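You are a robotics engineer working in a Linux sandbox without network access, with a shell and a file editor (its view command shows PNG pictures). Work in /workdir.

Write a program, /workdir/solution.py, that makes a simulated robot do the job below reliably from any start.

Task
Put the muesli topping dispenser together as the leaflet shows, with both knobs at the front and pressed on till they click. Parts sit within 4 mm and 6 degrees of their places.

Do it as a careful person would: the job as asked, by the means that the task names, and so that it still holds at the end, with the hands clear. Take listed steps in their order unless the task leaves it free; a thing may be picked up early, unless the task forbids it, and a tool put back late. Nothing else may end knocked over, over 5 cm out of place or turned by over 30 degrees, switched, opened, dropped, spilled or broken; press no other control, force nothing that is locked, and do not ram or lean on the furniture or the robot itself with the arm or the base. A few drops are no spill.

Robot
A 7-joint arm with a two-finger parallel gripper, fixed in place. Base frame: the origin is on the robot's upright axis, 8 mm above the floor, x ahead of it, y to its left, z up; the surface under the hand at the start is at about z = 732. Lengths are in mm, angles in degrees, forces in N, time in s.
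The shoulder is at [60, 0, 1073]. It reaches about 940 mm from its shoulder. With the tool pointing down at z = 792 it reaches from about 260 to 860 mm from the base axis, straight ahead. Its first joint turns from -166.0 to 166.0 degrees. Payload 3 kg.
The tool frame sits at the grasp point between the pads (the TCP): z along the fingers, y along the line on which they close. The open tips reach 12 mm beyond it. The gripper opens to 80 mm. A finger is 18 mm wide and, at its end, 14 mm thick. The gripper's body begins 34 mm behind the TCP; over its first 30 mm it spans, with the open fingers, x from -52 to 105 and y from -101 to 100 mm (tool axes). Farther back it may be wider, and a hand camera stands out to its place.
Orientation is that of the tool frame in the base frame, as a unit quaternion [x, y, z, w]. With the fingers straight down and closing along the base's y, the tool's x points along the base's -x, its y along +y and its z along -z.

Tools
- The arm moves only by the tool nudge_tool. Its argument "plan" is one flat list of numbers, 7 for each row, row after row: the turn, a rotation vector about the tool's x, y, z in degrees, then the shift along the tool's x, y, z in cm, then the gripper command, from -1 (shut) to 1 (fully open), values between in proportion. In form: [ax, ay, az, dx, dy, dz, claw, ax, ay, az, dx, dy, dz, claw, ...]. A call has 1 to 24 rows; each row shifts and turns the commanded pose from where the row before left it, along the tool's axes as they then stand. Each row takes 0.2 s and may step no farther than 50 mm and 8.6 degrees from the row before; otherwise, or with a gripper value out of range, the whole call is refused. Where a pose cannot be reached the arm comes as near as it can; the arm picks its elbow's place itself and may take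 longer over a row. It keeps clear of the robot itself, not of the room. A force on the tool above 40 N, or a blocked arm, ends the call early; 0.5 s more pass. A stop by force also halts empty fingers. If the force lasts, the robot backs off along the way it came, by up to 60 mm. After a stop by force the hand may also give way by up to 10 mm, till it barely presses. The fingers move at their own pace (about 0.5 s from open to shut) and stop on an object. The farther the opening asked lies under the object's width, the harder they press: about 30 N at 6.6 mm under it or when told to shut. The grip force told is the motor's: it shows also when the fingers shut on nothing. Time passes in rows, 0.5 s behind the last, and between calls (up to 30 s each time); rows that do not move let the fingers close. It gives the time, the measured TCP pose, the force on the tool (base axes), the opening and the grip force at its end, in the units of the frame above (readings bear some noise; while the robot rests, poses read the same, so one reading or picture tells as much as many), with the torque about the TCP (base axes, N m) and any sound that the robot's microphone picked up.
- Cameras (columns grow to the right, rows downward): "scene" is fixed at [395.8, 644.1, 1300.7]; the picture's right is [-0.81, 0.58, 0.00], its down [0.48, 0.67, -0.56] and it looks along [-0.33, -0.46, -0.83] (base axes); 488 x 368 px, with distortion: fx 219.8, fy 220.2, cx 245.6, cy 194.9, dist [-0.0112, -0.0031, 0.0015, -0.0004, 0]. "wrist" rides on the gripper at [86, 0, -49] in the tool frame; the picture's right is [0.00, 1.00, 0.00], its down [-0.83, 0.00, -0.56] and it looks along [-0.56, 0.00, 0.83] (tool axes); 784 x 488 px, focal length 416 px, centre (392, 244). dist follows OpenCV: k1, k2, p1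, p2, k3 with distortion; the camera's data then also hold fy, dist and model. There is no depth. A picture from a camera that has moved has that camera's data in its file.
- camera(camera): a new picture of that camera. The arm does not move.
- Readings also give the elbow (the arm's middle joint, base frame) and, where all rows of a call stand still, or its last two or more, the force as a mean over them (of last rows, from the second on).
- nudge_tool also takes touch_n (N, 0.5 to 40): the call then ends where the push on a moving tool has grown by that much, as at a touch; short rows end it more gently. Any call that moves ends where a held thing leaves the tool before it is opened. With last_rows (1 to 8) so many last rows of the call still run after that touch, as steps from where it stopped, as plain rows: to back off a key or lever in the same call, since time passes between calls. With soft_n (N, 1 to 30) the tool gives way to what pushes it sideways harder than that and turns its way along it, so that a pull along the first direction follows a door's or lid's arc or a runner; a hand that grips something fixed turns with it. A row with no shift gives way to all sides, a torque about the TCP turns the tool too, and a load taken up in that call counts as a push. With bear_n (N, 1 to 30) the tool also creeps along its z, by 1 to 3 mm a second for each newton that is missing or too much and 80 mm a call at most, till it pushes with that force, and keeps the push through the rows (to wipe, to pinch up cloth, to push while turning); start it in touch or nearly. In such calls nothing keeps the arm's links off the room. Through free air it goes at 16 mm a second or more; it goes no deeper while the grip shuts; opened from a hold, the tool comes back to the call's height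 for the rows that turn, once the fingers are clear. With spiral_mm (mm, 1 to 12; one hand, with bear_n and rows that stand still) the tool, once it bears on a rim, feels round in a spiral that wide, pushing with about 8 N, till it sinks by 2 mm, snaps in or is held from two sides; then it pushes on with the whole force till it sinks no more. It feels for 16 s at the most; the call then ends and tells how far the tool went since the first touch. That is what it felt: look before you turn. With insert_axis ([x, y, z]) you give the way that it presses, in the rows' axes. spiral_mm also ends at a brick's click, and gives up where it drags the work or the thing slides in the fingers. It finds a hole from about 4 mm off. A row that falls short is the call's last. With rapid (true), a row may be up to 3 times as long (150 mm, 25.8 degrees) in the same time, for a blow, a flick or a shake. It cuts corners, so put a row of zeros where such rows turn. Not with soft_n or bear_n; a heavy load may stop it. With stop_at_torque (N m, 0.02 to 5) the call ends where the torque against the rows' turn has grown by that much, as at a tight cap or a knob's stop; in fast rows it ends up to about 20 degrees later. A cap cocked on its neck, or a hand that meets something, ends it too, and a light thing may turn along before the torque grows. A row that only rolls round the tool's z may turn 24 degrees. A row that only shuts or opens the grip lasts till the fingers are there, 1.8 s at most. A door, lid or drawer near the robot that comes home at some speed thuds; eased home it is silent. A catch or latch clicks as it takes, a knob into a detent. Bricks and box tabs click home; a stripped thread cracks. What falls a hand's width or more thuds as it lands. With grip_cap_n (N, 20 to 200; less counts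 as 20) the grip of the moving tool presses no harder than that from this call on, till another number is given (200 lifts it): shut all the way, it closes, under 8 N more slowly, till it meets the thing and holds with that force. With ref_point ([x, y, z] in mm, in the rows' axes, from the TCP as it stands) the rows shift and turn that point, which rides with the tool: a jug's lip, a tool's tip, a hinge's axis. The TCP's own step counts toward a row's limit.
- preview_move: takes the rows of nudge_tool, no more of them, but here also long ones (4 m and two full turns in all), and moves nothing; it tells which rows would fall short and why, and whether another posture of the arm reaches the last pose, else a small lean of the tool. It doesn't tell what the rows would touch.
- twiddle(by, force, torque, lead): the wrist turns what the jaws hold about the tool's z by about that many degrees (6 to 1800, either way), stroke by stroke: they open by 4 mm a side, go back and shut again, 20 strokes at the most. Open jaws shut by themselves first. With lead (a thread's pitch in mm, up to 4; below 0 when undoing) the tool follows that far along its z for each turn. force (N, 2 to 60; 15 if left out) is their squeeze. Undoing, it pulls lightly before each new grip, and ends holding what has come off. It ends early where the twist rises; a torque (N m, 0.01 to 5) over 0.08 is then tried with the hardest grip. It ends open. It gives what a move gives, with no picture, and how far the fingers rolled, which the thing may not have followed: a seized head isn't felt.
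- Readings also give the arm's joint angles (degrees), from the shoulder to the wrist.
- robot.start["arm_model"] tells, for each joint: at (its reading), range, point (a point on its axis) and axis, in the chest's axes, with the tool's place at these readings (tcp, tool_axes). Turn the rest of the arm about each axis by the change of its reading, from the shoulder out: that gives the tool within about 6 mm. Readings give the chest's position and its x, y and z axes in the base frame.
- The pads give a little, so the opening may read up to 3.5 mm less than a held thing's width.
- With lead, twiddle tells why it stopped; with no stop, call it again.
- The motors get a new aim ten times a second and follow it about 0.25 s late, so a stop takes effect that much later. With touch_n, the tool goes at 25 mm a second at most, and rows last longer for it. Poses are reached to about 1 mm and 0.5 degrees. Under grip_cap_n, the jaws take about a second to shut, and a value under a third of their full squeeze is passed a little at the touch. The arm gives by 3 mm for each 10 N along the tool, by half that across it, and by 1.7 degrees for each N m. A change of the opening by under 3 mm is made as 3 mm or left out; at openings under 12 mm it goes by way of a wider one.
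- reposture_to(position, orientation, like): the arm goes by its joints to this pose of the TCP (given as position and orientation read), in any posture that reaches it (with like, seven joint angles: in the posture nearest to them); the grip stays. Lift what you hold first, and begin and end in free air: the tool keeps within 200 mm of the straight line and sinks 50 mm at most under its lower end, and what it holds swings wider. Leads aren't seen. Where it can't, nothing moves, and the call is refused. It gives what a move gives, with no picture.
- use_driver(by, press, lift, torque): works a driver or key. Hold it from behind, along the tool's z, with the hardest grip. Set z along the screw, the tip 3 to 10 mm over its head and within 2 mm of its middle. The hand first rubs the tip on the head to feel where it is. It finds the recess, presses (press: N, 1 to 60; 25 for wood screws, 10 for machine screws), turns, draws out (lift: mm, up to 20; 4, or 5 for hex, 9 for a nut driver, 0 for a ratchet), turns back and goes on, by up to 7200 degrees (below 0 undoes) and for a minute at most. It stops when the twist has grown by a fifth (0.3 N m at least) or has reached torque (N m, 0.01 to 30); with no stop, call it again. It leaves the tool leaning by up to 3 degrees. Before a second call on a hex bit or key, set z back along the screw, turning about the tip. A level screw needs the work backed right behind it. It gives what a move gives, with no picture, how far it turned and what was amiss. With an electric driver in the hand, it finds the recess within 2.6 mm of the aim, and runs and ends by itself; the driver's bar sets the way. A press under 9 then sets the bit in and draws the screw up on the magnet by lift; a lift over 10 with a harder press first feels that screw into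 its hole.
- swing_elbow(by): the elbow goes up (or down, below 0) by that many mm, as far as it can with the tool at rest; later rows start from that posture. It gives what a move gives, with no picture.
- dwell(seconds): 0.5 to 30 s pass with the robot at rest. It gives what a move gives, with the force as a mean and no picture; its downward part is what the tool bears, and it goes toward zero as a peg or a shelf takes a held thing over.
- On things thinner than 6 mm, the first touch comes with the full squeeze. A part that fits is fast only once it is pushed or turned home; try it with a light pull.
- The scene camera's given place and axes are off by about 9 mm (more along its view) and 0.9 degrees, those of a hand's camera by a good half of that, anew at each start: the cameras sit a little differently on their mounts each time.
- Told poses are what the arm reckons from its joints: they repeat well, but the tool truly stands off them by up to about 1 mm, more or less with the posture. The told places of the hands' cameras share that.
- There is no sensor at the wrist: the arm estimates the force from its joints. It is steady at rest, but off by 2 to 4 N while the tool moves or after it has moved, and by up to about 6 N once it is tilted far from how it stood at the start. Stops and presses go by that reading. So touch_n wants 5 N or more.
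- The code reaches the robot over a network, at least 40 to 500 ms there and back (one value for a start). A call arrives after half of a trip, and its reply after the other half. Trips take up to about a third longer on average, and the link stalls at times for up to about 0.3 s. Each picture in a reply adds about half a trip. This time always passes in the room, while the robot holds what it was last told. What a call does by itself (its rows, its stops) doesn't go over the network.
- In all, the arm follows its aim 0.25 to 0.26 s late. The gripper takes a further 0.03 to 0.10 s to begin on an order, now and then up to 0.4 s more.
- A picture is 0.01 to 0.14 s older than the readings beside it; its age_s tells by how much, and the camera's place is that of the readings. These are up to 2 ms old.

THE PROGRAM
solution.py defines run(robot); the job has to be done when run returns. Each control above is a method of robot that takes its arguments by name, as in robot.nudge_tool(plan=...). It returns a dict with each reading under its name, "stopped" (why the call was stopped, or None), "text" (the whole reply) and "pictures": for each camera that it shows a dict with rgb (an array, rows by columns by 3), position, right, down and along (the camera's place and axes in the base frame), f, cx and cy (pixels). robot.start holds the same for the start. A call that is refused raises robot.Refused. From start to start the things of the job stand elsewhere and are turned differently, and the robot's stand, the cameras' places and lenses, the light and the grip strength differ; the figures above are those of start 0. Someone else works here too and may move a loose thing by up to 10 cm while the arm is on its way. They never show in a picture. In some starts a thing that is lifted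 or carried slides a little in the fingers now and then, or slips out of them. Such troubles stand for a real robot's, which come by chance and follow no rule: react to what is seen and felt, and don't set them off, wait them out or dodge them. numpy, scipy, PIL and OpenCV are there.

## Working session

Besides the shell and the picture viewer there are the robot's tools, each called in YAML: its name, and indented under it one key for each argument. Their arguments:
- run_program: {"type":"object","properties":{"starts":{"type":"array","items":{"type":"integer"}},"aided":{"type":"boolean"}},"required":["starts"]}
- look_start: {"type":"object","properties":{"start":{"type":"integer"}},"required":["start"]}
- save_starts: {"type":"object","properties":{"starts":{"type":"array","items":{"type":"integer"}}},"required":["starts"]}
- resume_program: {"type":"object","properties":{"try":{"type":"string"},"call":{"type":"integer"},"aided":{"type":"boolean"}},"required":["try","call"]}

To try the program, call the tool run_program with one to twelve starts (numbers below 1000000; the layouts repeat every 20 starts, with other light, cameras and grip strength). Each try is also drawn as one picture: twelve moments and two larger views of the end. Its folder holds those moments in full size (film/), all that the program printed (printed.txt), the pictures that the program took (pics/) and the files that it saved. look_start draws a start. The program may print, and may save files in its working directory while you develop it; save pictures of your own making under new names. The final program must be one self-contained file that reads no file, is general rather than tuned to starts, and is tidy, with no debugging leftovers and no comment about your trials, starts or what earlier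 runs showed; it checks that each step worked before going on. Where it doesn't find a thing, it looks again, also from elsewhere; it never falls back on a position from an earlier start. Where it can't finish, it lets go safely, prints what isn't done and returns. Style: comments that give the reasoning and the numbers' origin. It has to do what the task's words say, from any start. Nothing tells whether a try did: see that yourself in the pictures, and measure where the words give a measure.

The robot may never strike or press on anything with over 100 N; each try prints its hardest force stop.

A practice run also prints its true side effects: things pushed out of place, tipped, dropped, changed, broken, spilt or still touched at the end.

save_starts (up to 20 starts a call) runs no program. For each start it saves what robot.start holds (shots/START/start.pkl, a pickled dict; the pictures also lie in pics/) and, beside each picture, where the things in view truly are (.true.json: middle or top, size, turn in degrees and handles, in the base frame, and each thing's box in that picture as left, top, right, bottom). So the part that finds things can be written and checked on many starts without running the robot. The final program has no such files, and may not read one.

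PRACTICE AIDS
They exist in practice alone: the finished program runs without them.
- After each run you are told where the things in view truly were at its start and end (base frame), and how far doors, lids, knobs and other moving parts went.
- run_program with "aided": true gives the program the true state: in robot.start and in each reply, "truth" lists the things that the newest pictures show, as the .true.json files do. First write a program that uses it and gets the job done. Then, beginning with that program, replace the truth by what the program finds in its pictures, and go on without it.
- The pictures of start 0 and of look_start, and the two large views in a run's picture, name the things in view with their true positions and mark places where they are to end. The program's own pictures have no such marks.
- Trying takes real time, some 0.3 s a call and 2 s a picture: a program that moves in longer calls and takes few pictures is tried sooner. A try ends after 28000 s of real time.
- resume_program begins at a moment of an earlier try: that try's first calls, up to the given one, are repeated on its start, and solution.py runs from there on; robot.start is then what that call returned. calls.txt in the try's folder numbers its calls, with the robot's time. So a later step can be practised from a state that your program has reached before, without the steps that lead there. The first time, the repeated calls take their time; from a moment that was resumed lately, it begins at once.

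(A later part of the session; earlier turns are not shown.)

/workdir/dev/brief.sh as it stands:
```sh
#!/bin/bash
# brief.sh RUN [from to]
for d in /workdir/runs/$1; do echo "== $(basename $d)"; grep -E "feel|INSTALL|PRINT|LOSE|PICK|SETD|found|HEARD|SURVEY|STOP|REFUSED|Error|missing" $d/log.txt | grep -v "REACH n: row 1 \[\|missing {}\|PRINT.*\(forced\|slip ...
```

```bash
cd /workdir && cp -r src dev/old/src_058 && dev/brief.sh '058*' 1 | cut -c1-420
```

```text
== 058_start31060

 38   found loose lid@[255.6  71.9  17.4] t0 y56 0.74/411 err 
 38   found loose rest@[311.7 -18.7  10.9] t0 y146 0.87/165 err 
 38   found loose wheel@[361.9 -16.3  47.7] t0 y26 0.60/447 err 
 38   found loose lid@[360.5  75.9  17.4] t0 y58 0.67/423 err 
 38   found loose wheel@[261.8 -20.5  47.7] t0 y27 0.58/388 err 
 38   found loose knob@[ 263.3 -112.8   13.5] t0 y0 0.76/313 err 
 38   found loose knob@[ 368.2 -108.5   14. ] t0 y10 0.71/329 err 
 38   missing {'chute': 2, 'hopper': 2} bare 0
 52   found loose chute@[-339.8  -50.3   38.3] t0 y37 0.82/539 err 
 52   found loose chute@[-241.9  -53.    38.2] t0 y15 0.81/486 err 
 52   found loose hopper@[-287.2   41.2   58.4] t0 y63 0.75/482 err 
 52   found loose hopper@[-373.2   57.8   58.2] t0 y51 0.68/477 err  | 52 chute 0.0 [0.10] I63 [-0.10] | 77 chute 1.3 [0.18] I88 [0.71] | 104 wheel 0.0 [-0.18] I117 [-0.39] | 139 wheel 0.0 [0.48] I157 [-0.67] | 178 knob 0.0 [-0.33] I196 [1.64] snap | 230 knob 0.0 [0.31] I248 [0.98] snap | 280 hopper 0.0 [-0.22] I300 [0.35] | 314 hopper 0.0 [0.53] I325 [0.28] | 342 lid 0.7 [-0.11] I353 [0.25] | 367 lid 0.0
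377 LOSE lid@[360.6  74.1  17.6] t0 y57 err 
377 PRINT Looking again: something has been moved.
391   found loose lid@[265.1  96.5  17.3] t1 y146 0.74/382 err  | 391 lid 0.7 [0.14] I402 [0.47]
425 PRINT The dispenser is assembled and both knobs have clicked.
== 058_start32061

 38   found loose rest@[272.4 -13.7  10.1] t0 y135 0.90/197 err 
 38   found loose wheel@[327.3 -11.9  50.9] t0 y15 0.72/467 err 
 38   found loose lid@[214.8  75.1  17.5] t0 y45 0.80/409 err 
 38   found loose lid@[324.3  77.8  18.7] t0 y45 0.76/418 err 
 38   found loose wheel@[270.3 -72.1  44.2] t0 y36 0.69/358 err 
 38   found loose knob@[ 220.6 -105.4   13.7] t0 y0 0.85/311 err 
 38   found loose knob@[ 330.  -102.    13.8] t0 y10 0.85/310 err 
 38   missing {'chute': 2, 'hopper': 2} bare 0
 50   found loose chute@[-340.7  -66.3   41.1] t0 y23 0.84/517 err 
 50   found loose chute@[-239.5  -87.3   41.2] t0 y138 0.82/455 err 
 50   found loose hopper@[-247.5   -4.7   63.4] t0 y33 0.81/394 err 
 50   found loose hopper@[-346.6   25.3   63.2] t0 y49 0.70/434 err  | 50 chute 1.0 [-0.63] I61 [-0.37] | 75 chute 1.3 [0.37] I88 [-0.15] | 104 wheel 0.0 [0.01] I115 [-0.24] | 137 wheel 0.0 [0.51] I155 [-1.11] | 177 knob 0.0 [0.11] I195 [1.59] snap | 226 knob 0.0 [0.16] I244 [1.24] snap | 280 hopper 0.0 [0.44] I298 [0.35] | 312 hopper 0.0 [0.49] I323 [0.27] | 338 lid 1.3 [0.84] I349 [0.38] | 365 lid 0.0 [-0.50] I378 
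403 PRINT The dispenser is assembled and both knobs have clicked.
== 058_start33062

 41   found loose rest@[321.3 -24.   11.7] t0 y135 0.88/165 err 
 41   found loose lid@[283.   75.1  19.2] t0 y46 0.73/410 err 
 41   found loose lid@[388.5  57.8  20.2] t0 y45 0.69/424 err 
 41   found loose wheel@[371.8 -31.9  49.6] t0 y15 0.60/468 err 
 41   found loose knob@[ 253.8 -106.2   15.5] t0 y0 0.79/314 err 
 41   found loose knob@[ 359.5 -123.3   15.3] t0 y0 0.76/324 err 
 41   found loose wheel@[271.  -15.7  49.5] t0 y15 0.58/382 err 
 41   missing {'chute': 2, 'hopper': 2} bare 0
 53   found loose chute@[-248.2  -39.8   39.2] t0 y157 0.79/486 err 
 53   found loose hopper@[-336.5   37.1   59.9] t0 y34 0.76/511 err 
 53   found loose chute@[-374.6  -50.5   39.1] t0 y94 0.72/535 err 
 53   found loose hopper@[-242.5   57.8   59.8] t0 y57 0.70/471 err  | 53 chute 0.0 [-0.19] I64 [-0.35] | 78 chute 0.0 [1.13] I91 [-0.31] | 107 wheel 0.0 [0.96] I118 [-0.86] | 143 wheel 0.0 [-0.12] I161 [-0.65] | 182 knob 0.0 [0.02] I200 [1.37] snap | 236 knob 0.0 [0.64] I256 [1.76] snap | 291 hopper 0.0 [-0.58] I311 [0.28] | 325 hopper 0.0 [-0.68] I336 [0.29] | 350 lid 0.0 [-0.38] I361 [0.42] | 376 lid 0.0 [0.43] I3
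413 PRINT The dispenser is assembled and both knobs have clicked.
== 058_start34063

 38   found loose rest@[301.6 -19.3  10.6] t0 y127 0.91/197 err 
 38   found loose wheel@[350.  -22.2  47.4] t0 y7 0.69/448 err 
 38   found loose lid@[250.5  72.8  17.3] t0 y37 0.80/411 err 
 38   found loose lid@[361.9  65.4  18.7] t0 y37 0.74/423 err 
 38   found loose wheel@[229.6 -69.7  41.5] t0 y10 0.71/351 err 
 38   found loose knob@[ 240.7 -104.7   14.1] t0 y10 0.86/319 err 
 38   found loose knob@[ 352.5 -111.    14.3] t0 y20 0.83/327 err 
 38   missing {'chute': 2, 'hopper': 2} bare 0
 50   found loose chute@[-306.7  -42.7   37.4] t0 y137 0.88/523 err 
 50   found loose chute@[-217.2  -30.8   37.6] t0 y33 0.84/521 err 
 50   found loose hopper@[-301.    54.6   57.2] t0 y52 0.76/444 err 
 50   found loose hopper@[-228.3   34.9   57.1] t0 y43 0.73/463 err  | 50 chute 2.0 [-0.54] I61 touch [-0.12] | 75 chute 0.0 [-0.87] I86 [-0.45] | 100 wheel 0.0 [-0.09]
111 STOP nudge_tool stopped in row 4: the held thing left the tool; the commanded pose is now the measured one
126   found loose wheel@[230.1 -69.5  41.1] t1 y6 0.67/456 err  | 126 wheel 0.0 [-0.20] I137 [-0.79] | 158 wheel 0.0 [0.46] I176 [-0.31] | 197 knob 0.0 [-0.45] I215 [0.70] snap | 248 knob 0.0 [-0.08] I266 [1.13] snap | 296 hopper 0.0 [-0.15] I314 [0.18] | 328 hopper 0.0 [0.50] I339 [0.02] | 353 lid 0.7 [-0.01] I364 [0.49] | 378 lid 0.0 [-0.23] I391 [0.32]
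414 PRINT The dispenser is assembled and both knobs have clicked.
== 058_start600040

 46   found loose lid@[360.7  74.5  19.7] t0 y57 0.74/423 err 
 46   found loose lid@[256.3  71.2  18.3] t0 y56 0.74/411 err 
 46   found loose wheel@[362.5 -16.9  48.5] t0 y26 0.63/457 err 
 46   found loose rest@[312.5 -18.9  10.8] t0 y146 0.87/164 err 
 46   found loose knob@[ 263.7 -113.3   14.2] t0 y10 0.86/317 err 
 46   found loose wheel@[262.4 -20.7  47.7] t0 y26 0.61/397 err 
 46   found loose knob@[ 368.6 -109.    14.3] t0 y10 0.78/328 err 
 46   missing {'chute': 2, 'hopper': 2} bare 0
 58   found loose chute@[-340.7  -50.6   38.8] t0 y37 0.83/545 err 
 58   found loose chute@[-242.6  -53.3   38.6] t0 y15 0.84/487 err 
 58   found loose hopper@[-288.    41.2   59. ] t0 y63 0.81/511 err 
 58   found loose hopper@[-374.3   57.9   58.8] t0 y51 0.69/477 err  | 58 chute 0.0 [0.02] I69 [0.02] | 83 chute 1.3 [-0.19] I96 [-0.26] | 110 wheel 0.0 [0.59] I123 [-0.73] | 145 wheel 0.0 [-0.77] I163 [-0.85] | 184 knob 0.0 [-0.15] I202 [1.26] snap | 235 knob 0.0 [0.01] I253 [1.09] snap | 287 hopper 0.0 [0.33] I307 [0.69] | 321 hopper 0.0 [0.56] I332 [0.45] | 347 lid 0.7 [0.35] I358 [0.44] | 372 lid 0.0 [0.06] I383 
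408 PRINT The dispenser is assembled and both knobs have clicked.
== 058_start600060

 46   found loose lid@[255.9  71.   18.5] t0 y56 0.77/411 err 
 46   found loose wheel@[361.4 -17.4  49.1] t0 y27 0.66/444 err 
 46   found loose rest@[311.9 -18.8  10.2] t0 y146 0.87/166 err 
 46   found loose lid@[360.2  74.8  18.8] t0 y56 0.75/422 err 
 46   found loose wheel@[261.8 -21.5  48.9] t0 y26 0.66/402 err 
 46   found loose knob@[ 263.1 -113.2   14.8] t0 y10 0.84/317 err 
 46   found loose knob@[ 367.7 -109.    14.8] t0 y10 0.80/329 err 
 46   missing {'chute': 2, 'hopper': 2} bare 0
 58   found loose chute@[-339.9  -49.7   39. ] t0 y37 0.86/545 err 
 58   found loose chute@[-242.2  -52.6   38.7] t0 y15 0.87/487 err 
 58   found loose hopper@[-287.3   41.5   59.3] t0 y63 0.80/490 err 
 58   found loose hopper@[-373.1   58.1   59.2] t0 y51 0.78/477 err  | 58 chute 0.0 [-0.23] I69 [-0.29] | 83 chute 1.3 [-0.06]
 96 STOP nudge_tool stopped in row 4: the held thing left the tool; the commanded pose is now the measured one
111   found loose chute@[-343.6  -64.1   39. ] t0 y-144 0.84/527 err  | 111 chute 1.7 [-0.13] I122 [-0.47] | 136 wheel 0.0 [0.72] I147 [-0.30] | 169 wheel 0.0 [0.14] I187 [-0.22] | 208 knob 0.0 [0.52] I226 [1.64] snap | 259 knob 0.0
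274 LOSE knob@[ 369.3 -102.5   13.4] t0 y10 err 
274 PRINT Looking again: something has been moved.
288   found loose knob@[ 307.2 -145.9   15.7] t2 y35 0.88/313 err  | 288 knob 0.1 [0.03] I299 [0.76] snap | 331 hopper 0.0 [0.79] I349 [0.56] | 363 hopper 0.0 [1.16] I374 [0.11] | 389 lid 0.7 [-0.04] I402 [0.98] | 416 lid 0.0 [0.14] I429 [0.14]
454 PRINT The dispenser is assembled and both knobs have clicked.
== 058_start600091

 49   found loose wheel@[372.  -10.9  49.1] t0 y23 0.68/466 err 
 49   found loose rest@[321.5  -8.5  11.1] t0 y143 0.90/161 err 
 49   found loose lid@[275.7  88.   18.5] t0 y53 0.78/410 err 
 49   found loose wheel@[270.9  -6.1  48.9] t0 y23 0.67/429 err 
 49   found loose lid@[376.1  82.9  19.2] t0 y53 0.75/423 err 
 49   found loose knob@[ 266.8 -100.    14. ] t0 y0 0.85/318 err 
 49   found loose knob@[ 367.3 -104.7   14.5] t0 y10 0.83/329 err 
 49   missing {'chute': 2, 'hopper': 2} bare 0
 61   found loose chute@[-329.7  -65.    39. ] t0 y104 0.82/529 err 
 61   found loose chute@[-237.6  -76.7   39.2] t0 y150 0.85/491 err 
 61   found loose hopper@[-227.4   -7.6   59.4] t0 y74 0.79/407 err 
 61   found loose hopper@[-355.5   35.1   59.1] t0 y60 0.70/512 err  | 61 chute 0.7 [-0.31] I72 [-0.47] | 86 chute 1.0 [-0.32] I97 [-0.71] | 111 wheel 0.0 [0.80] I122 [-0.63] | 144 wheel 0.0 [0.08] I163 [-0.04] | 186 knob 0.0 [0.20] I205 [-0.36] snap | 239 knob 0.0 [0.55] I258 touch [12.09] touch [4.87] snap | 302 hopper 0.0 [0.75] I321 [0.07] | 335 hopper 0.7 [-0.07] I346 [-0.33] | 361 lid 0.0 [-0.53] I372 [0.79] | 
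394 LOSE lid@[375.8  80.8  18.4] t0 y53 err 
394 PRINT Looking again: something has been moved.
410   found loose lid@[294.1  67.8  18.9] t1 y51 0.81/384 err  | 410 lid 0.0 [0.20] I423 [0.36]
448 PRINT The dispenser is assembled and both knobs have clicked.
== 058_start600371

 52   found loose wheel@[372.1 -10.5  48.4] t0 y24 0.71/466 err 
 52   found loose rest@[321.4  -8.4  10.9] t0 y143 0.92/161 err 
 52   found loose wheel@[270.8  -5.9  48.6] t0 y24 0.70/423 err 
 52   found loose lid@[275.5  87.9  18.6] t0 y54 0.78/410 err 
 52   found loose lid@[376.3  84.2  17.4] t0 y53 0.75/423 err 
 52   found loose knob@[ 367.3 -104.5   14.2] t0 y20 0.88/328 err 
 52   found loose knob@[266.8 -99.7  14.1] t0 y0 0.89/321 err 
 52   missing {'chute': 2, 'hopper': 2} bare 0
 66   found loose chute@[-330.1  -65.2   38.6] t0 y104 0.85/536 err 
 66   found loose chute@[-238.   -76.7   38.6] t0 y150 0.87/505 err 
 66   found loose hopper@[-227.8   -7.4   58.9] t0 y74 0.88/426 err 
 66   found loose hopper@[-356.1   34.9   58.8] t0 y60 0.75/514 err  | 66 chute 0.7 [-0.05] I77 [-0.32] | 91 chute 1.0 [0.92] I102
103 STOP nudge_tool stopped in row 1: the held thing left the tool; the commanded pose is now the measured one
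118   found loose chute@[-336.6  -71.    38.3] t0 y104 0.82/511 err  | 118 chute 0.7 [0.35] I129 [-0.57] | 144 wheel 0.0 [0.43] I155 [-0.02] | 177 wheel 0.0 [0.12] I196 [-0.63] | 219 knob 0.0 [0.18] I238 [1.24] snap | 273 knob 0.0 [0.06] I294 [1.32] snap | 329 hopper 0.0 [1.14] I348
349 STOP nudge_tool stopped in row 1: the held thing left the tool; the commanded pose is now the measured one
364   found loose hopper@[-228.1   -6.    59.5] t0 y74 0.90/462 err  | 364 hopper 0.0 [0.03] I375 [-0.18] | 389 hopper 1.3 [0.42] I400 [0.08] | 415 lid 0.0 [0.65] I426 [-0.20] | 443 lid 0.0 [-0.38] I456 [1.04]
479 PRINT The dispenser is assembled and both knobs have clicked.
```

run_program:
  starts: [35064,36065,37066,38067,39068,40069,41070,42071,43072,44073,45074,46075]

```text
start 35064: the program ran to its end; ended at 927 s after 473 calls; force stops 0; side effects: none; picture: runs/059_start35064/film.png
truly, at the start (base frame, mm): cream chute middle [155.0, 622.0, 778.0], turned -37.0 degrees; green paddle wheel middle [634.0, 276.0, 788.0], turned -38.0 degrees; clear hopper middle [207.0, 672.0, 798.0], turned 131.0 degrees; hopper lid middle [690.0, 355.0, 757.0], turned -38.0 degrees; cream chute middle [253.0, 587.0, 778.0], turned 128.0 degrees; green paddle wheel middle [715.0, 213.0, 788.0], turned -38.0 degrees; clear hopper middle [326.0, 647.0, 798.0], turned -37.0 degrees; hopper lid middle [778.0, 286.0, 757.0], turned -38.0 degrees; black knob middle [571.0, 203.0, 753.0], turned 142.0 degrees; black knob middle [659.0, 134.0, 753.0], turned 142.0 degrees; chute tray middle [241.0, 635.0, 744.0], turned -37.0 degrees; dispenser stand middle [467.0, 453.0, 777.0], turned -43.0 degrees
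truly, at the end (base frame, mm): cream chute middle [508.0, 422.0, 829.0], turned -44.0 degrees; green paddle wheel middle [429.0, 487.0, 836.0], turned 137.0 degrees; clear hopper middle [508.0, 423.0, 911.0], turned 138.0 degrees; hopper lid middle [433.0, 492.0, 974.0], turned 47.0 degrees; cream chute middle [433.0, 492.0, 829.0], turned 137.0 degrees; green paddle wheel middle [502.0, 416.0, 836.0], turned 135.0 degrees; clear hopper middle [433.0, 492.0, 911.0], turned -43.0 degrees; hopper lid middle [508.0, 423.0, 974.0], turned -42.0 degrees; black knob middle [404.0, 460.0, 836.0], turned -43.0 degrees; black knob middle [476.0, 390.0, 836.0], turned -45.0 degrees; dispenser stand middle [467.0, 453.0, 777.0], turned -43.0 degrees; chute tray middle [241.0, 635.0, 744.0], turned -37.0 degrees
405 stopped in row 4: the held thing left the tool; the commande
406 the lid has slipped out.
425 something has been moved.
473 The dispenser is assembled and both knobs have clicked.

start 36065: the program ran to its end; ended at 741 s after 400 calls; force stops 0; side effects: none; picture: runs/059_start36065/film.png
truly, at the start (base frame, mm): cream chute middle [172.0, 493.0, 774.0], turned 91.0 degrees; green paddle wheel middle [637.0, 179.0, 785.0], turned -39.0 degrees; clear hopper middle [238.0, 645.0, 795.0], turned -59.0 degrees; hopper lid middle [696.0, 260.0, 754.0], turned -39.0 degrees; cream chute middle [242.0, 454.0, 774.0], turned -41.0 degrees; green paddle wheel middle [716.0, 116.0, 785.0], turned -39.0 degrees; clear hopper middle [325.0, 549.0, 795.0], turned -41.0 degrees; hopper lid middle [781.0, 191.0, 754.0], turned -39.0 degrees; black knob middle [571.0, 104.0, 750.0], turned 141.0 degrees; black knob middle [656.0, 36.0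, 750.0], turned 141.0 degrees; dispenser stand middle [470.0, 359.0, 774.0], turned -41.0 degrees; wheel rest middle [676.0, 148.0, 747.0], turned -39.0 degrees; wheel tray middle [676.0, 148.0, 741.0], turned -39.0 degrees
truly, at the end (base frame, mm): cream chute middle [436.0, 398.0, 825.0], turned 139.0 degrees; green paddle wheel middle [429.0, 391.0, 833.0], turned 139.0 degrees; clear hopper middle [435.0, 398.0, 907.0], turned -41.0 degrees; hopper lid middle [435.0, 397.0, 969.0], turned -41.0 degrees; cream chute middle [513.0, 331.0, 825.0], turned -41.0 degrees; green paddle wheel middle [509.0, 325.0, 833.0], turned 139.0 degrees; clear hopper middle [513.0, 330.0, 907.0], turned -41.0 degrees; hopper lid middle [512.0, 330.0, 969.0], turned -42.0 degrees; black knob middle [406.0, 364.0, 833.0], turned -41.0 degrees; black knob middle [485.0, 298.0, 833.0], turned -41.0 degrees; dispenser stand middle [471.0, 360.0, 774.0], turned -41.0 degrees; chute tray middle [238.0, 541.0, 741.0], turned -41.0 degrees
400 The dispenser is assembled and both knobs have clicked.

start 37066: the program ran to its end; ended at 630 s after 406 calls; force stops 0; side effects: none; picture: runs/059_start37066/film.png
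truly, at the start (base frame, mm): cream chute middle [344.0, 456.0, 790.0], turned 33.0 degrees; green paddle wheel middle [685.0, 24.0, 801.0], turned -59.0 degrees; clear hopper middle [413.0, 559.0, 812.0], turned 141.0 degrees; hopper lid middle [770.0, 69.0, 768.0], turned -59.0 degrees; cream chute middle [383.0, 402.0, 790.0], turned -64.0 degrees; green paddle wheel middle [742.0, -70.0, 801.0], turned -59.0 degrees; clear hopper middle [464.0, 495.0, 812.0], turned 39.0 degrees; hopper lid middle [821.0, -15.0, 768.0], turned -59.0 degrees; black knob middle [606.0, -30.0, 763.0], turned 121.0 degrees; black knob middle [656.0, -114.0, 763.0], turned 121.0 degrees; dispenser stand middle [574.0, 238.0, 789.0], turned -59.0 degrees; wheel rest middle [713.0, -23.0, 760.0], turned -59.0 degrees
truly, at the end (base frame, mm): cream chute middle [551.0, 288.0, 845.0], turned -59.0 degrees; green paddle wheel middle [544.0, 283.0, 853.0], turned 121.0 degrees; clear hopper middle [551.0, 288.0, 933.0], turned 121.0 degrees; hopper lid middle [550.0, 288.0, 1001.0], turned 31.0 degrees; cream chute middle [607.0, 194.0, 845.0], turned 121.0 degrees; green paddle wheel middle [600.0, 190.0, 853.0], turned 121.0 degrees; clear hopper middle [608.0, 194.0, 933.0], turned -59.0 degrees; hopper lid middle [608.0, 194.0, 1001.0], turned -59.0 degrees; black knob middle [567.0, 169.0, 853.0], turned -59.0 degrees; black knob middle [510.0, 263.0, 853.0], turned -59.0 degrees; dispenser stand middle [574.0, 238.0, 789.0], turned -59.0 degrees; chute tray middle [414.0, 476.0, 754.0], turned -64.0 degrees
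184 something has been moved.
406 The dispenser is assembled and both knobs have clicked.

start 38067: the program ran to its end; ended at 740 s after 425 calls; force stops 0; side effects: none; picture: runs/059_start38067/film.png
truly, at the start (base frame, mm): cream chute middle [230.0, 633.0, 773.0], turned -53.0 degrees; green paddle wheel middle [617.0, 187.0, 784.0], turned -60.0 degrees; clear hopper middle [329.0, 691.0, 796.0], turned 79.0 degrees; hopper lid middle [708.0, 233.0, 751.0], turned -60.0 degrees; cream chute middle [296.0, 545.0, 773.0], turned -53.0 degrees; green paddle wheel middle [585.0, 113.0, 778.0], turned -79.0 degrees; clear hopper middle [369.0, 592.0, 796.0], turned -85.0 degrees; hopper lid middle [757.0, 146.0, 751.0], turned -60.0 degrees; black knob middle [531.0, 133.0, 747.0], turned 120.0 degrees; black knob middle [580.0, 46.0, 747.0], turned 120.0 degrees; chute tray middle [314.0, 628.0, 737.0], turned -53.0 degrees; dispenser stand middle [508.0, 381.0, 773.0], turned -57.0 degrees
truly, at the end (base frame, mm): cream chute middle [483.0, 430.0, 829.0], turned -57.0 degrees; green paddle wheel middle [536.0, 334.0, 837.0], turned 123.0 degrees; clear hopper middle [483.0, 430.0, 917.0], turned 33.0 degrees; hopper lid middle [483.0, 430.0, 985.0], turned -57.0 degrees; cream chute middle [542.0, 339.0, 829.0], turned -57.0 degrees; green paddle wheel middle [476.0, 424.0, 837.0], turned 123.0 degrees; clear hopper middle [543.0, 339.0, 917.0], turned -147.0 degrees; hopper lid middle [542.0, 339.0, 985.0], turned -57.0 degrees; black knob middle [443.0, 403.0, 837.0], turned -57.0 degrees; black knob middle [504.0, 313.0, 837.0], turned -57.0 degrees; dispenser stand middle [508.0, 381.0, 773.0], turned -57.0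 degrees
373 something has been moved.
425 The dispenser is assembled and both knobs have clicked.

start 39068: the program ran to its end; ended at 905 s after 461 calls; force stops 0; side effects: none; picture: runs/059_start39068/film.png
truly, at the start (base frame, mm): cream chute middle [296.0, 667.0, 788.0], turned -72.0 degrees; green paddle wheel middle [653.0, 259.0, 798.0], turned -50.0 degrees; clear hopper middle [335.0, 748.0, 809.0], turned -142.0 degrees; hopper lid middle [721.0, 317.0, 766.0], turned -50.0 degrees; cream chute middle [360.0, 600.0, 788.0], turned -57.0 degrees; green paddle wheel middle [722.0, 177.0, 798.0], turned -50.0 degrees; clear hopper middle [409.0, 672.0, 809.0], turned -110.0 degrees; hopper lid middle [790.0, 235.0, 766.0], turned -50.0 degrees; black knob middle [585.0, 201.0, 762.0], turned 130.0 degrees; black knob middle [654.0, 119.0, 762.0], turned 130.0 degrees
truly, at the end (base frame, mm): cream chute middle [515.0, 498.0, 842.0], turned -55.0 degrees; green paddle wheel middle [508.0, 493.0, 850.0], turned 125.0 degrees; clear hopper middle [515.0, 499.0, 929.0], turned -145.0 degrees; hopper lid middle [515.0, 499.0, 995.0], turned 35.0 degrees; cream chute middle [577.0, 411.0, 842.0], turned -55.0 degrees; green paddle wheel middle [570.0, 405.0, 850.0], turned 125.0 degrees; clear hopper middle [577.0, 410.0, 929.0], turned -145.0 degrees; hopper lid middle [576.0, 411.0, 995.0], turned -55.0 degrees; black knob middle [476.0, 471.0, 850.0], turned -55.0 degrees; black knob middle [538.0, 383.0, 850.0], turned -55.0 degrees; dispenser stand middle [542.0, 451.0, 787.0], turned -55.0 degrees; chute tray middle [375.0, 680.0, 752.0], turned -57.0 degrees
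62 stopped in row 5: the held thing left the tool; the commande
63 the chute has slipped out.
112 something has been moved.
461 The dispenser is assembled and both knobs have clicked.

start 40069: the program ran to its end; ended at 761 s after 389 calls; force stops 0; side effects: none; picture: runs/059_start40069/film.png
truly, at the start (base frame, mm): cream chute middle [142.0, 546.0, 783.0], turned -40.0 degrees; green paddle wheel middle [642.0, 244.0, 793.0], turned -44.0 degrees; clear hopper middle [188.0, 624.0, 804.0], turned -104.0 degrees; hopper lid middle [711.0, 319.0, 762.0], turned -44.0 degrees; cream chute middle [221.0, 497.0, 783.0], turned -25.0 degrees; green paddle wheel middle [716.0, 172.0, 793.0], turned -44.0 degrees; clear hopper middle [287.0, 564.0, 804.0], turned 104.0 degrees; hopper lid middle [789.0, 244.0, 762.0], turned -44.0 degrees; black knob middle [569.0, 172.0, 758.0], turned 136.0 degrees; black knob middle [647.0, 96.0, 758.0], turned 136.0 degrees; dispenser stand middle [458.0, 416.0, 782.0], turned -38.0 degrees; wheel rest middle [679.0, 208.0, 755.0], turned -44.0 degrees; wheel tray middle [679.0, 208.0, 749.0], turned -44.0 degrees
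truly, at the end (base frame, mm): cream chute middle [421.0, 453.0, 834.0], turned -38.0 degrees; green paddle wheel middle [417.0, 447.0, 842.0], turned 142.0 degrees; clear hopper middle [503.0, 390.0, 918.0], turned -128.0 degrees; hopper lid middle [421.0, 453.0, 981.0], turned -38.0 degrees; cream chute middle [502.0, 390.0, 834.0], turned -38.0 degrees; green paddle wheel middle [497.0, 383.0, 842.0], turned 142.0 degrees; clear hopper middle [420.0, 453.0, 918.0], turned 52.0 degrees; hopper lid middle [503.0, 390.0, 981.0], turned -38.0 degrees; black knob middle [394.0, 417.0, 842.0], turned -38.0 degrees; black knob middle [474.0, 354.0, 842.0], turned -38.0 degrees; dispenser stand middle [459.0, 417.0, 782.0], turned -38.0 degrees; chute tray middle [230.0, 558.0, 749.0], turned -40.0 degrees
389 The dispenser is assembled and both knobs have clicked.

start 41070: the program ran to its end; ended at 659 s after 413 calls; force stops 0; side effects: none; picture: runs/059_start41070/film.png
truly, at the start (base frame, mm): cream chute middle [290.0, 544.0, 776.0], turned 27.0 degrees; green paddle wheel middle [757.0, 151.0, 786.0], turned -52.0 degrees; clear hopper middle [381.0, 603.0, 796.0], turned -44.0 degrees; hopper lid middle [831.0, 211.0, 756.0], turned -52.0 degrees; cream chute middle [414.0, 521.0, 776.0], turned -30.0 degrees; green paddle wheel middle [744.0, 72.0, 780.0], turned -100.0 degrees; clear hopper middle [450.0, 582.0, 796.0], turned -38.0 degrees; hopper lid middle [894.0, 131.0, 756.0], turned -52.0 degrees; black knob middle [683.0, 93.0, 752.0], turned 128.0 degrees; black knob middle [746.0, 14.0, 752.0], turned 128.0 degrees
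truly, at the end (base frame, mm): cream chute middle [615.0, 336.0, 826.0], turned -48.0 degrees; green paddle wheel middle [609.0, 330.0, 833.0], turned 132.0 degrees; clear hopper middle [615.0, 335.0, 906.0], turned -138.0 degrees; hopper lid middle [549.0, 410.0, 967.0], turned -48.0 degrees; cream chute middle [548.0, 410.0, 826.0], turned -48.0 degrees; green paddle wheel middle [543.0, 406.0, 833.0], turned 133.0 degrees; clear hopper middle [548.0, 411.0, 906.0], turned -48.0 degrees; hopper lid middle [615.0, 335.0, 967.0], turned -48.0 degrees; black knob middle [517.0, 382.0, 833.0], turned -47.0 degrees; black knob middle [583.0, 306.0, 833.0], turned -48.0 degrees; dispenser stand middle [578.0, 370.0, 775.0], turned -48.0 degrees; chute tray middle [369.0, 570.0, 744.0], turned -38.0 degrees
413 The dispenser is assembled and both knobs have clicked.

start 42071: the program ran to its end; ended at 756 s after 413 calls; force stops 0; side effects: none; picture: runs/059_start42071/film.png
truly, at the start (base frame, mm): cream chute middle [15.0, 736.0, 788.0], turned -76.0 degrees; green paddle wheel middle [546.0, 448.0, 798.0], turned -37.0 degrees; clear hopper middle [50.0, 833.0, 808.0], turned -30.0 degrees; hopper lid middle [602.0, 523.0, 768.0], turned -37.0 degrees; cream chute middle [85.0, 674.0, 788.0], turned -30.0 degrees; green paddle wheel middle [627.0, 387.0, 798.0], turned -37.0 degrees; clear hopper middle [133.0, 726.0, 808.0], turned -16.0 degrees; hopper lid middle [683.0, 463.0, 768.0], turned -37.0 degrees; black knob middle [490.0, 372.0, 764.0], turned 143.0 degrees; black knob middle [571.0, 312.0, 764.0], turned 143.0 degrees; dispenser stand middle [325.0, 605.0, 787.0], turned -34.0 degrees
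truly, at the end (base frame, mm): cream chute middle [286.0, 639.0, 839.0], turned -34.0 degrees; green paddle wheel middle [282.0, 633.0, 846.0], turned 147.0 degrees; clear hopper middle [286.0, 638.0, 920.0], turned -34.0 degrees; hopper lid middle [286.0, 639.0, 983.0], turned -34.0 degrees; cream chute middle [371.0, 582.0, 839.0], turned -34.0 degrees; green paddle wheel middle [366.0, 576.0, 846.0], turned 146.0 degrees; clear hopper middle [371.0, 583.0, 920.0], turned -33.0 degrees; hopper lid middle [371.0, 583.0, 983.0], turned -34.0 degrees; black knob middle [262.0, 603.0, 846.0], turned -33.0 degrees; black knob middle [346.0, 546.0, 846.0], turned -34.0 degrees; dispenser stand middle [326.0, 606.0, 787.0], turned -34.0 degrees; chute tray middle [68.0, 754.0, 755.0], turned -30.0 degrees
413 The dispenser is assembled and both knobs have clicked.

start 43072: the program ran to its end; ended at 729 s after 404 calls; force stops 0; side effects: none; picture: runs/059_start43072/film.png
truly, at the start (base frame, mm): cream chute middle [216.0, 529.0, 775.0], turned 23.0 degrees; green paddle wheel middle [627.0, 138.0, 786.0], turned -51.0 degrees; clear hopper middle [272.0, 593.0, 797.0], turned -118.0 degrees; hopper lid middle [698.0, 191.0, 753.0], turned -51.0 degrees; cream chute middle [293.0, 479.0, 775.0], turned -25.0 degrees; green paddle wheel middle [698.0, 53.0, 786.0], turned -51.0 degrees; clear hopper middle [347.0, 534.0, 797.0], turned -47.0 degrees; hopper lid middle [763.0, 112.0, 753.0], turned -51.0 degrees; black knob middle [562.0, 79.0, 748.0], turned 129.0 degrees; black knob middle [626.0, 0.0, 748.0], turned 129.0 degrees; dispenser stand middle [475.0, 337.0, 774.0], turned -50.0 degrees; wheel rest middle [662.0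, 95.0, 745.0], turned -51.0 degrees; wheel tray middle [662.0, 95.0, 739.0], turned -51.0 degrees
truly, at the end (base frame, mm): cream chute middle [443.0, 383.0, 831.0], turned 130.0 degrees; green paddle wheel middle [435.0, 377.0, 839.0], turned 130.0 degrees; clear hopper middle [443.0, 383.0, 920.0], turned -140.0 degrees; hopper lid middle [444.0, 384.0, 989.0], turned -50.0 degrees; cream chute middle [515.0, 298.0, 831.0], turned -50.0 degrees; green paddle wheel middle [508.0, 293.0, 839.0], turned 130.0 degrees; clear hopper middle [515.0, 299.0, 920.0], turned -50.0 degrees; hopper lid middle [515.0, 299.0, 989.0], turned -50.0 degrees; black knob middle [404.0, 351.0, 839.0], turned -50.0 degrees; black knob middle [478.0, 268.0, 839.0], turned -50.0 degrees; dispenser stand middle [475.0, 337.0, 774.0], turned -50.0 degrees; chute tray middle [268.0, 537.0, 739.0], turned -47.0 degrees
404 The dispenser is assembled and both knobs have clicked.

start 44073: the program ran to its end; ended at 623 s after 398 calls; force stops 0; side effects: none; picture: runs/059_start44073/film.png
truly, at the start (base frame, mm): cream chute middle [481.0, 351.0, 771.0], turned 14.0 degrees; green paddle wheel middle [473.0, -217.0, 781.0], turned -94.0 degrees; clear hopper middle [555.0, 308.0, 791.0], turned -16.0 degrees; hopper lid middle [570.0, -224.0, 751.0], turned -94.0 degrees; cream chute middle [481.0, 244.0, 771.0], turned 32.0 degrees; green paddle wheel middle [466.0, -315.0, 781.0], turned -94.0 degrees; clear hopper middle [571.0, 235.0, 791.0], turned -102.0 degrees; hopper lid middle [562.0, -322.0, 751.0], turned -94.0 degrees; black knob middle [376.0, -210.0, 748.0], turned 86.0 degrees; black knob middle [369.0, -307.0, 748.0], turned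 86.0 degrees; chute tray middle [522.0, 300.0, 739.0], turned -102.0 degrees; dispenser stand middle [519.0, 8.0, 770.0], turned -95.0 degrees
truly, at the end (base frame, mm): cream chute middle [532.0, 57.0, 821.0], turned 85.0 degrees; green paddle wheel middle [525.0, 58.0, 828.0], turned 85.0 degrees; clear hopper middle [533.0, 57.0, 900.0], turned -95.0 degrees; hopper lid middle [532.0, 58.0, 961.0], turned -95.0 degrees; cream chute middle [524.0, -41.0, 821.0], turned -95.0 degrees; green paddle wheel middle [516.0, -41.0, 828.0], turned 85.0 degrees; clear hopper middle [524.0, -42.0, 900.0], turned 175.0 degrees; hopper lid middle [524.0, -43.0, 961.0], turned -95.0 degrees; black knob middle [489.0, 61.0, 828.0], turned -95.0 degrees; black knob middle [481.0, -38.0, 828.0], turned -95.0 degrees; dispenser stand middle [523.0, 8.0, 770.0], turned -95.0 degrees; chute tray middle [522.0, 300.0, 739.0], turned -102.0 degrees
398 The dispenser is assembled and both knobs have clicked.

start 45074: the program ran to its end; ended at 738 s after 426 calls; force stops 0; side effects: none; picture: runs/059_start45074/film.png
truly, at the start (base frame, mm): cream chute middle [66.0, 691.0, 784.0], turned 83.0 degrees; green paddle wheel middle [542.0, 340.0, 794.0], turned -42.0 degrees; clear hopper middle [133.0, 766.0, 805.0], turned -73.0 degrees; hopper lid middle [606.0, 415.0, 763.0], turned -42.0 degrees; cream chute middle [139.0, 638.0, 784.0], turned -27.0 degrees; green paddle wheel middle [508.0, 296.0, 788.0], turned 42.0 degrees; clear hopper middle [218.0, 709.0, 805.0], turned 71.0 degrees; hopper lid middle [688.0, 340.0, 763.0], turned -42.0 degrees; black knob middle [474.0, 269.0, 759.0], turned 138.0 degrees; black knob middle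 [556.0, 194.0, 759.0], turned 138.0 degrees; dispenser stand middle [392.0, 498.0, 783.0], turned -41.0 degrees; wheel rest middle [581.0, 305.0, 756.0], turned -42.0 degrees; chute tray middle [115.0, 687.0, 750.0], turned -35.0 degrees; wheel tray middle [581.0, 305.0, 750.0], turned -42.0 degrees
truly, at the end (base frame, mm): cream chute middle [356.0, 537.0, 836.0], turned 139.0 degrees; green paddle wheel middle [430.0, 463.0, 844.0], turned 140.0 degrees; clear hopper middle [357.0, 538.0, 921.0], turned -131.0 degrees; hopper lid middle [357.0, 537.0, 985.0], turned 50.0 degrees; cream chute middle [435.0, 469.0, 836.0], turned -41.0 degrees; green paddle wheel middle [351.0, 530.0, 844.0], turned -41.0 degrees; clear hopper middle [435.0, 469.0, 921.0], turned 50.0 degrees; hopper lid middle [435.0, 468.0, 985.0], turned -40.0 degrees; black knob middle [327.0, 502.0, 844.0], turned -41.0 degrees; black knob middle [405.0, 434.0, 844.0], turned -40.0 degrees; dispenser stand middle [392.0, 499.0, 783.0], turned -41.0 degrees
376 something has been moved.
426 The dispenser is assembled and both knobs have clicked.

start 46075: the program ran to its end; ended at 689 s after 419 calls; force stops 0; side effects: none; picture: runs/059_start46075/film.png
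truly, at the start (base frame, mm): cream chute middle [391.0, 541.0, 786.0], turned 30.0 degrees; green paddle wheel middle [758.0, 118.0, 797.0], turned -57.0 degrees; clear hopper middle [486.0, 593.0, 808.0], turned -55.0 degrees; hopper lid middle [840.0, 170.0, 764.0], turned -57.0 degrees; cream chute middle [476.0, 457.0, 786.0], turned 44.0 degrees; green paddle wheel middle [816.0, 28.0, 797.0], turned -57.0 degrees; clear hopper middle [542.0, 538.0, 808.0], turned 100.0 degrees; hopper lid middle [897.0, 80.0, 764.0], turned -57.0 degrees; black knob middle [676.0, 65.0, 760.0], turned 123.0 degrees; black knob middle [733.0, -25.0, 760.0], turned 123.0 degrees
truly, at the end (base frame, mm): cream chute middle [618.0, 354.0, 840.0], turned 123.0 degrees; green paddle wheel middle [613.0, 350.0, 848.0], turned 123.0 degrees; clear hopper middle [618.0, 354.0, 927.0], turned -58.0 degrees; hopper lid middle [617.0, 354.0, 993.0], turned 32.0 degrees; cream chute middle [676.0, 262.0, 840.0], turned -59.0 degrees; green paddle wheel middle [668.0, 257.0, 848.0], turned 121.0 degrees; clear hopper middle [676.0, 262.0, 927.0], turned 33.0 degrees; hopper lid middle [676.0, 262.0, 993.0], turned -58.0 degrees; black knob middle [580.0, 329.0, 848.0], turned -57.0 degrees; black knob middle [635.0, 236.0, 848.0], turned -59.0 degrees; dispenser stand middle [642.0, 305.0, 785.0], turned -57.0 degrees; chute tray middle [469.0, 509.0, 751.0], turned -55.0 degrees
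58 something has been moved.
419 The dispenser is assembled and both knobs have clicked.
```

```bash
cd /workdir && cat src/20_shape.py; dev/brief.sh '059*' 60 | grep -E "==|touch|REACH|REFUSED|SETD|Error" | grep -oE "== .*|.{30}touch.{30}|REACH.*|REFUSED.*|SETD.*"
```

```text
# ---------------------------------------------------------------- the parts
#
# Sizes are those of the kit at scale 1, measured by fitting these edges to hand camera pictures.
# The kit as a whole is a few percent larger or smaller; that scale is measured on the stand.
# A shape's origin is the middle of its foot, and z points up when it stands on the tray.

SHELF_TOP = 78
BAY_X, BAY_Y = 52, 5  # middles of the shelf's two holes; the stand's front is its -y
HALF = 28  # half the width of chute, hopper and lid
SPOUT, COLLAR, PLUG = 22, 9, 8  # how deep chute, hopper and lid sink into what bears them
AXLE_HEIGHT = 44  # of a wheel's axis over its chute's foot: slots end at 40, the shaft's radius is 4
PADDLES = (10, 54)  # along the wheel, from the end of its short stub
KNOB_BORE = 14  # how far a knob that has clicked is on its shaft
REST_HOLE_X, REST_HOLE_FLOOR = 52, 6  # the two holes in the wheels' wooden rest


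class Shape:
    """The edges that a camera can see on a thing, boxes that block the view, and a hull to stay out of.

    An edge sample is a row: point, direction, radius, tolerance. A radius other than 0 marks the
    outline of a cylinder, which lies that far beside the axis whatever the viewpoint.
    """

    def __init__(self, height, period, hull, spacing):
        self.height = height
        self.period = period  # it looks the same again after this turn about z
        self.hull = hull
        self.spacing = spacing
        self.edges = np.zeros((0, 8))
        self.solid = Boxes()

    def line(self, a, b, radius=0.0, tolerance=0.3):
        a, b = np.array(a, float), np.array(b, float)
        n = max(1, round(np.linalg.norm(b - a) / self.spacing))
        rows = [[*(a + (b - a) * (i + 0.5) / n), *unit(b - a), radius, tolerance] for i in range(n)]
        self.edges = np.vstack([self.edges, rows])

    def rect(self, x0, x1, y0, y1, z, corner=0.0):
        for y in (y0, y1):
            self.line((x0 + corner, y, z), (x1 - corner, y, z))
        for x in (x0, x1):
            self.line((x, y0 + corner, z), (x, y1 - corner, z))

    def square(self, half, z, corner=0.0):
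        self.rect(-half, half, -half, half, z, corner)

    def circle(self, radius, z, x=0.0):
        angles = np.linspace(0, 2 * np.pi, max(8, round(2 * np.pi * radius / self.spacing)), endpoint=False)
        rows = [[x + radius * c, radius * s, z, -s, c, 0, 0, 0.3] for c, s in zip(np.cos(angles), np.sin(angles))]
        self.edges = np.vstack([self.edges, rows])

    def cylinder(self, radius, z0, z1, tolerance=0.3):
        for side in (-1, 1):
            self.line((0, 0, z0), (0, 0, z1), side * radius, tolerance)
        for yaw in (0, 45, 90, 135):  # four slabs make up the inscribed octagon
            self.solid += box(-0.92 * radius, 0.92 * radius, -0.38 * radius, 0.38 * radius, z0, z1, yaw)


def stand_shape():
    plate, wall = box(-99, 99, -68.7, 68.7, 0, 11.7), box(-90, 90, 42, 56, 0, 77.5)
    shape = Shape(SHELF_TOP, 360, plate + wall + box(-90, 90, -27, 56, 70, SHELF_TOP), spacing=7)
    under, top, hole = 70.3, 77.5, 21.55  # the shelf's edges are bevelled
    shape.rect(-99, 99, -68.7, 68.7, 11.7)
    shape.solid += plate + wall + box(hole - BAY_X, BAY_X - hole, -26.8, 56, under, top)
    shape.solid += box(-90, 90, -26.8, BAY_Y - hole, under, top) + box(-90, 90, BAY_Y + hole, 56, under, top)
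    for z in (under, top):
        shape.rect(-90, 90, -26.8, 56, z)
    for side in (-1, 1):
        x = side * BAY_X
        shape.rect(x - 33.7, x + 33.7, -65.5, -46.1, 13.1)  # the label, which marks the front
        shape.solid += box(x + side * hole, side * 90, -26.8, 56, under, top)
        for z in (under, top):
            shape.rect(x - hole, x + hole, BAY_Y - hole, BAY_Y + hole, z)
    return shape


def chute_shape():
    shape = Shape(72, 180, post(HALF, SPOUT, 72) + post(21, 0, SPOUT), spacing=5)
    inner, slot, mouth, floor = 24.4, 4.75, 10, 25.4
    shape.square(HALF, SPOUT)
    shape.square(17.3, floor, corner=2)
    for half in (12.7, 16.1):  # the spout tapers to this mouth
        shape.square(half, 0, corner=2)
    shape.solid += post(HALF, SPOUT, floor) + post(19, 8, SPOUT) + post(16, 0, 8)
    for a in (-1, 1):
        shape.solid += box(a * inner, a * HALF, -HALF, HALF, SPOUT, 72)
        shape.solid += box(-HALF, HALF, a * inner, a * HALF, SPOUT, 40)
        for face in (inner, HALF):
            shape.line((a * face, -face, 72), (a * face, face, 72))
            shape.line((-slot, a * face, 40), (slot, a * face, 40))
    for a, b in itertools.product((-1, 1), repeat=2):  # the four halves of the slotted walls
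        shape.line((b * HALF, a * HALF, SPOUT), (b * HALF, a * HALF, 72))
        shape.solid += box(b * slot, b * HALF, a * inner, a * HALF, SPOUT, 67)
        shape.solid += box(b * mouth, b * HALF, a * inner, a * HALF, SPOUT, 72)
        for face in (inner, HALF):
            shape.line((b * slot, a * face, 40), (b * slot, a * face, 67))
            shape.line((b * slot, a * face, 67), (b * mouth, a * face, 72))
            shape.line((b * mouth, a * face, 72), (b * face, a * face, 72))
    return shape


def wheel_shape():
    low, high = PADDLES
    shape = Shape(80, 60, post(17.5, low, high) + post(4, 0, 80), spacing=4)
    for ends in ((1, low), (high, 79)):  # the shaft is shiny: often only its highlight shows
        shape.cylinder(4, *ends, tolerance=1.8)
    shape.circle(2.8, 80)
    shape.circle(7, high + 0.4)  # the hub
    shape.solid += post(5.5, low, high)
    for yaw in range(0, 360, 60):
        R = turn(yaw * UP)
        shape.solid += box(0, 17.2, -1.35, 1.35, low, high, yaw)
        for face in (-1.35, 1.35):
            shape.line(R @ (17.2, face, low), R @ (17.2, face, high))
            for z in PADDLES:
                shape.line(R @ (8, face, z), R @ (17.2, face, z))
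    return shape


def knob_shape():
    shape = Shape(22, 30, post(15.5, 0, 22), spacing=2.5)
    shape.cylinder(15.2, 0, 20)
    shape.circle(15.2, 0)
    shape.circle(15.1, 20)
    shape.circle(13, 22)  # the face is chamfered
    shape.circle(4.7, 0)  # the bore
    return shape


def hopper_shape():
    shape = Shape(114, 90, post(HALF, COLLAR, 114) + post(24, 0, COLLAR), spacing=5)
    inner = 24.9
    for half, z in ((HALF, 114), (inner, 114), (HALF, 14.8), (HALF, COLLAR), (22.2, 0), (19.8, 0)):
        shape.square(half, z, corner=4)
    for a, b, side in itertools.product((-1, 1), repeat=3):  # outlines of the rounded corners
        shape.line((a * inner, b * inner, COLLAR), (a * inner, b * inner, 114), side * (HALF - inner))
    shape.solid += post(22.2, 0, COLLAR)
    for yaw in (0, 90):
        shape.solid += box(-inner, inner, -HALF, HALF, COLLAR, 114, yaw)
    return shape


def lid_shape():
    shape = Shape(30, 90, post(HALF, PLUG, 12) + post(24.5, 0, PLUG) + post(9, 12, 30), spacing=3)
    for yaw, side in itertools.product(range(0, 360, 90), (-1, 1)):  # outlines of the rounded brim
        R = turn(yaw * UP)
        shape.line(R @ (26.5, -26, 9.8), R @ (26.5, 26, 9.8), side * 1.6)
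    shape.square(23, 0, corner=3)
    shape.solid += post(26.5, 7.5, 12.3) + post(23, 0, PLUG)
    shape.cylinder(9, 12, 28)
    for radius, z in ((9, 12), (9, 28.1), (7, 30)):  # the button
        shape.circle(radius, z)
    return shape


def rest_shape():
    """The wooden block that the wheels stand in."""
    shape = Shape(16, 180, box(-85, 85, -26, 26, 0, 16), spacing=7)
    shape.solid = shape.hull
    shape.rect(-85, 85, -26, 26, 16)
    for side in (-1, 1):
        shape.circle(5, 16, side * REST_HOLE_X)
    return shape


def pads_shape():
    """The faces that the fully open fingers turn to the camera, in the tool frame."""
    shape = Shape(0, 360, Boxes(), spacing=1)
    for side in (-1, 1):
        for y in (49.45, 54.3):  # the black pad's back and the finger's back
            shape.line((9, side * y, -5), (9, side * y, 8))
        shape.line((9, side * 41, 9.6), (9, side * 52, 9.6))
        shape.line((9, side * 41.5, -5.5), (9, side * 48, -5.5))
    return shape


SHAPES = {"stand": stand_shape(), "chute": chute_shape(), "wheel": wheel_shape(), "knob": knob_shape(),
          "hopper": hopper_shape(), "lid": lid_shape(), "rest": rest_shape(), "pads": pads_shape()}


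class Thing:
    def __init__(self, kind, pose, scale):
        self.kind, self.shape, self.pose, self.scale = kind, SHAPES[kind], pose, scale

    def at(self, pose):
        return Thing(self.kind, pose, self.scale)

    def enlarged(self, factor, eye):
        """A larger one of its kind that looks the same from the eye."""
        return Thing(self.kind, Pose(eye + factor * (self.pose.p - eye), self.pose.R), factor * self.scale)

    def point(self, x, y, z):
        return self.pose(np.array([x, y, z]) * self.scale)

    @property
    def middle(self):
        return self.point(0, 0, self.shape.height / 2)

    @property
    def hull(self):
        return self.shape.hull.placed(self.pose, self.scale)

    @property
    def solid(self):
        return self.shape.solid.placed(self.pose, self.scale)

    def outline(self, eye, which=slice(None)):
        """Where its edge samples lie as seen from `eye`, and their directions."""
        edges = self.shape.edges[which]
        points, directions = self.pose(edges[:, :3] * self.scale), edges[:, 3:6] @ self.pose.R.T
        if edges[:, 6].any():
            points = points + edges[:, 6:7] * self.scale * unit(np.cross(directions, points - eye))
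        return points, directions


def fingers(width):
    """The fingers in the tool frame: 18 x 14 mm at the tip, thickening to 21 x 27 mm at the root."""
    boxes = Boxes()
    for z0, z1, thick, wide in ((-8, 12, 15, 18), (-20, -8, 22, 21), (-36, -20, 27, 21)):
        for side in (-1, 1):
            boxes += box(-wide / 2, wide / 2, side * width / 2, side * (width / 2 + thick), z0, z1)
    return boxes


# The gripper's slim body, the camera and the block opposite it, and the wrist, measured in side views.
HAND = (box(-27, 27, -103, 103, -130, -34) + box(-53, 106, -23, 23, -64, -44) + box(-57, 117, -23, 23, -110, -64)
        + box(-58, 58, -104, 104, -200, -108))


== 059_start35064
SETDOWN [3.61]
== 059_start36065
== 059_start37066
p | 244 knob 0.0 [-0.04] I261 touch [1.88] snap | 290 hopper 0.0 
== 059_start38067
== 059_start39068
2] | 225 knob 0.0 [0.36] I243 touch [17.78] touch [17.34] touch [
== 059_start40069
== 059_start41070
p | 223 knob 0.0 [-0.15] I241 touch [11.28] touch [13.79] [1.66] 
== 059_start42071
== 059_start43072
== 059_start44073
== 059_start45074
== 059_start46075
```

```bash
cd /workdir && awk '$1>=243 && $1<=310' runs/059_start39068/log.txt | grep -E "held|feel|level |HEARD|follow.*(stand|chute)" | cut -c1-130 | head -40; echo; awk '$1>=241 && $1<=300' runs/059_start41070/log.txt | grep -E "held|feel|HEARD|follow.*(stand|chute)" | cut -c1-130 | head -24
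```

```text
250   level way 1
254     held knob [-0.4  0.3  0.2] [ 0.2 -3.2  0. ] 0.66/40 w 29.30 err 
254     follow True stand@[541.3 450.9 786.8] t0 y-55 0.88/111 moved 0.3 err 
254     follow True chute@[54.1  5.7 95.5] t0 y-55 0.79/159 moved 0.5 err 
254     follow True chute@[-54.5   6.   95.5] t0 y-55 0.83/159 moved 0.9 err 
258     held knob [-0.5  0.3  0.2] [ 0.2 -3.3  0. ] 0.62/40 w 29.30 err 
258     follow True chute@[54.1  5.6 95.3] t0 y-54 0.74/116 moved 0.6 err 
258     follow True chute@[-54.4   5.9  95.4] t0 y-54 0.84/135 moved 0.8 err 
260   feel short 17.78 [-15.1  -9.5  -0.3] F [-0.6 -2.  -2.1]
265     held knob [-0.6  0.3  0.3] [ 0.2 -3.3  0. ] 0.68/40 w 29.30 err 
265     follow True chute@[54.5  5.5 95.4] t0 y-54 0.73/117 moved 0.6 err 
265     follow True chute@[-54.1   6.   95.4] t0 y-55 0.85/136 moved 0.9 err 
267   feel short 17.34 [-14.8  -9.1   0.7] F [-0.7 -0.2 -0.4]
272     held knob [-0.6  0.3  0.3] [ 0.3 -3.1  0. ] 0.66/40 w 29.30 err 
272     follow True chute@[54.2  5.6 95.3] t0 y-55 0.77/117 moved 0.6 err 
272     follow True chute@[-54.4   6.5  95.3] t0 y-55 0.85/136 moved 1.4 err 
274   feel short 4.88 [-4.2 -2.5  0.4] F [-1.1 -0.9  0.3]
284 HEARD snap
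286   level [-22.3  79.9  61.3 132.1 160.5  77.2 -61.1] margin 4 alpha 29 clr 3
291     follow True stand@[541.9 451.1 787.1] t0 y-55 0.89/144 moved 0.9 err 
291     follow True chute@[53.9  5.5 95.6] t0 y-55 0.73/159 moved 0.4 err 
291     follow True chute@[-54.7   5.7  95.5] t0 y-55 0.81/125 moved 0.9 err 
291   level way 1
307   feel short 0.10 [ 0.3 -0.7  0.1] F [-0.9 -0.1  0.4]

252     held knob [-0.   0.1  0. ] [ 0.  -0.3 -0. ] 0.77/42 w 27.60 err 
252     follow True stand@[577.1 369.1 775.1] t0 y-48 0.88/100 moved 0.3 err 
252     follow True chute@[50.5  5.2 87.7] t0 y-48 0.83/160 moved 1.0 err 
252     follow True chute@[-50.1   5.3  88. ] t0 y-48 0.82/146 moved 0.6 err 
255     held knob [-0.   0.1 -0. ] [ 0.  -0.6  0. ] 0.78/43 w 27.60 err 
255     follow True chute@[50.6  5.3 87.5] t0 y-48 0.89/139 moved 1.1 err 
255     follow True chute@[-50.1   5.6  87.7] t0 y-48 0.80/122 moved 1.0 err 
257   feel short 11.28 [-8.  -8.  -0.3] F [-0.4  0.2 -0.4]
261     held knob [-0.1  0.1  0. ] [ 0.   0.4 -0. ] 0.76/43 w 27.60 err 
261     follow True chute@[50.3  5.8 87.6] t0 y-48 0.88/140 moved 1.2 err 
261     follow True chute@[-50.1   5.4  87.8] t0 y-48 0.81/122 moved 0.7 err 
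263   feel short 13.79 [-9.9 -9.6 -0.1] F [ 1.1 -2.6 -0.6]
267     held knob [-0.2  0.1  0. ] [ 0.   0.5 -0. ] 0.78/42 w 27.60 err 
267     follow True chute@[50.2  5.7 87.6] t0 y-48 0.89/140 moved 1.1 err 
267     follow True chute@[-50.1   5.4  87.9] t0 y-48 0.79/121 moved 0.7 err 
269   feel short 1.66 [-1.1 -1.2 -0.4] F [-1.  -1.7  0. ]
283 HEARD snap
290     follow True stand@[578.  369.4 775.2] t0 y-48 0.85/138 moved 0.8 err 
290     follow True chute@[50.   5.6 87.7] t0 y-48 0.84/127 moved 0.9 err 
290     follow True chute@[-50.2   5.4  87.8] t0 y-48 0.81/143 moved 0.8 err 
```

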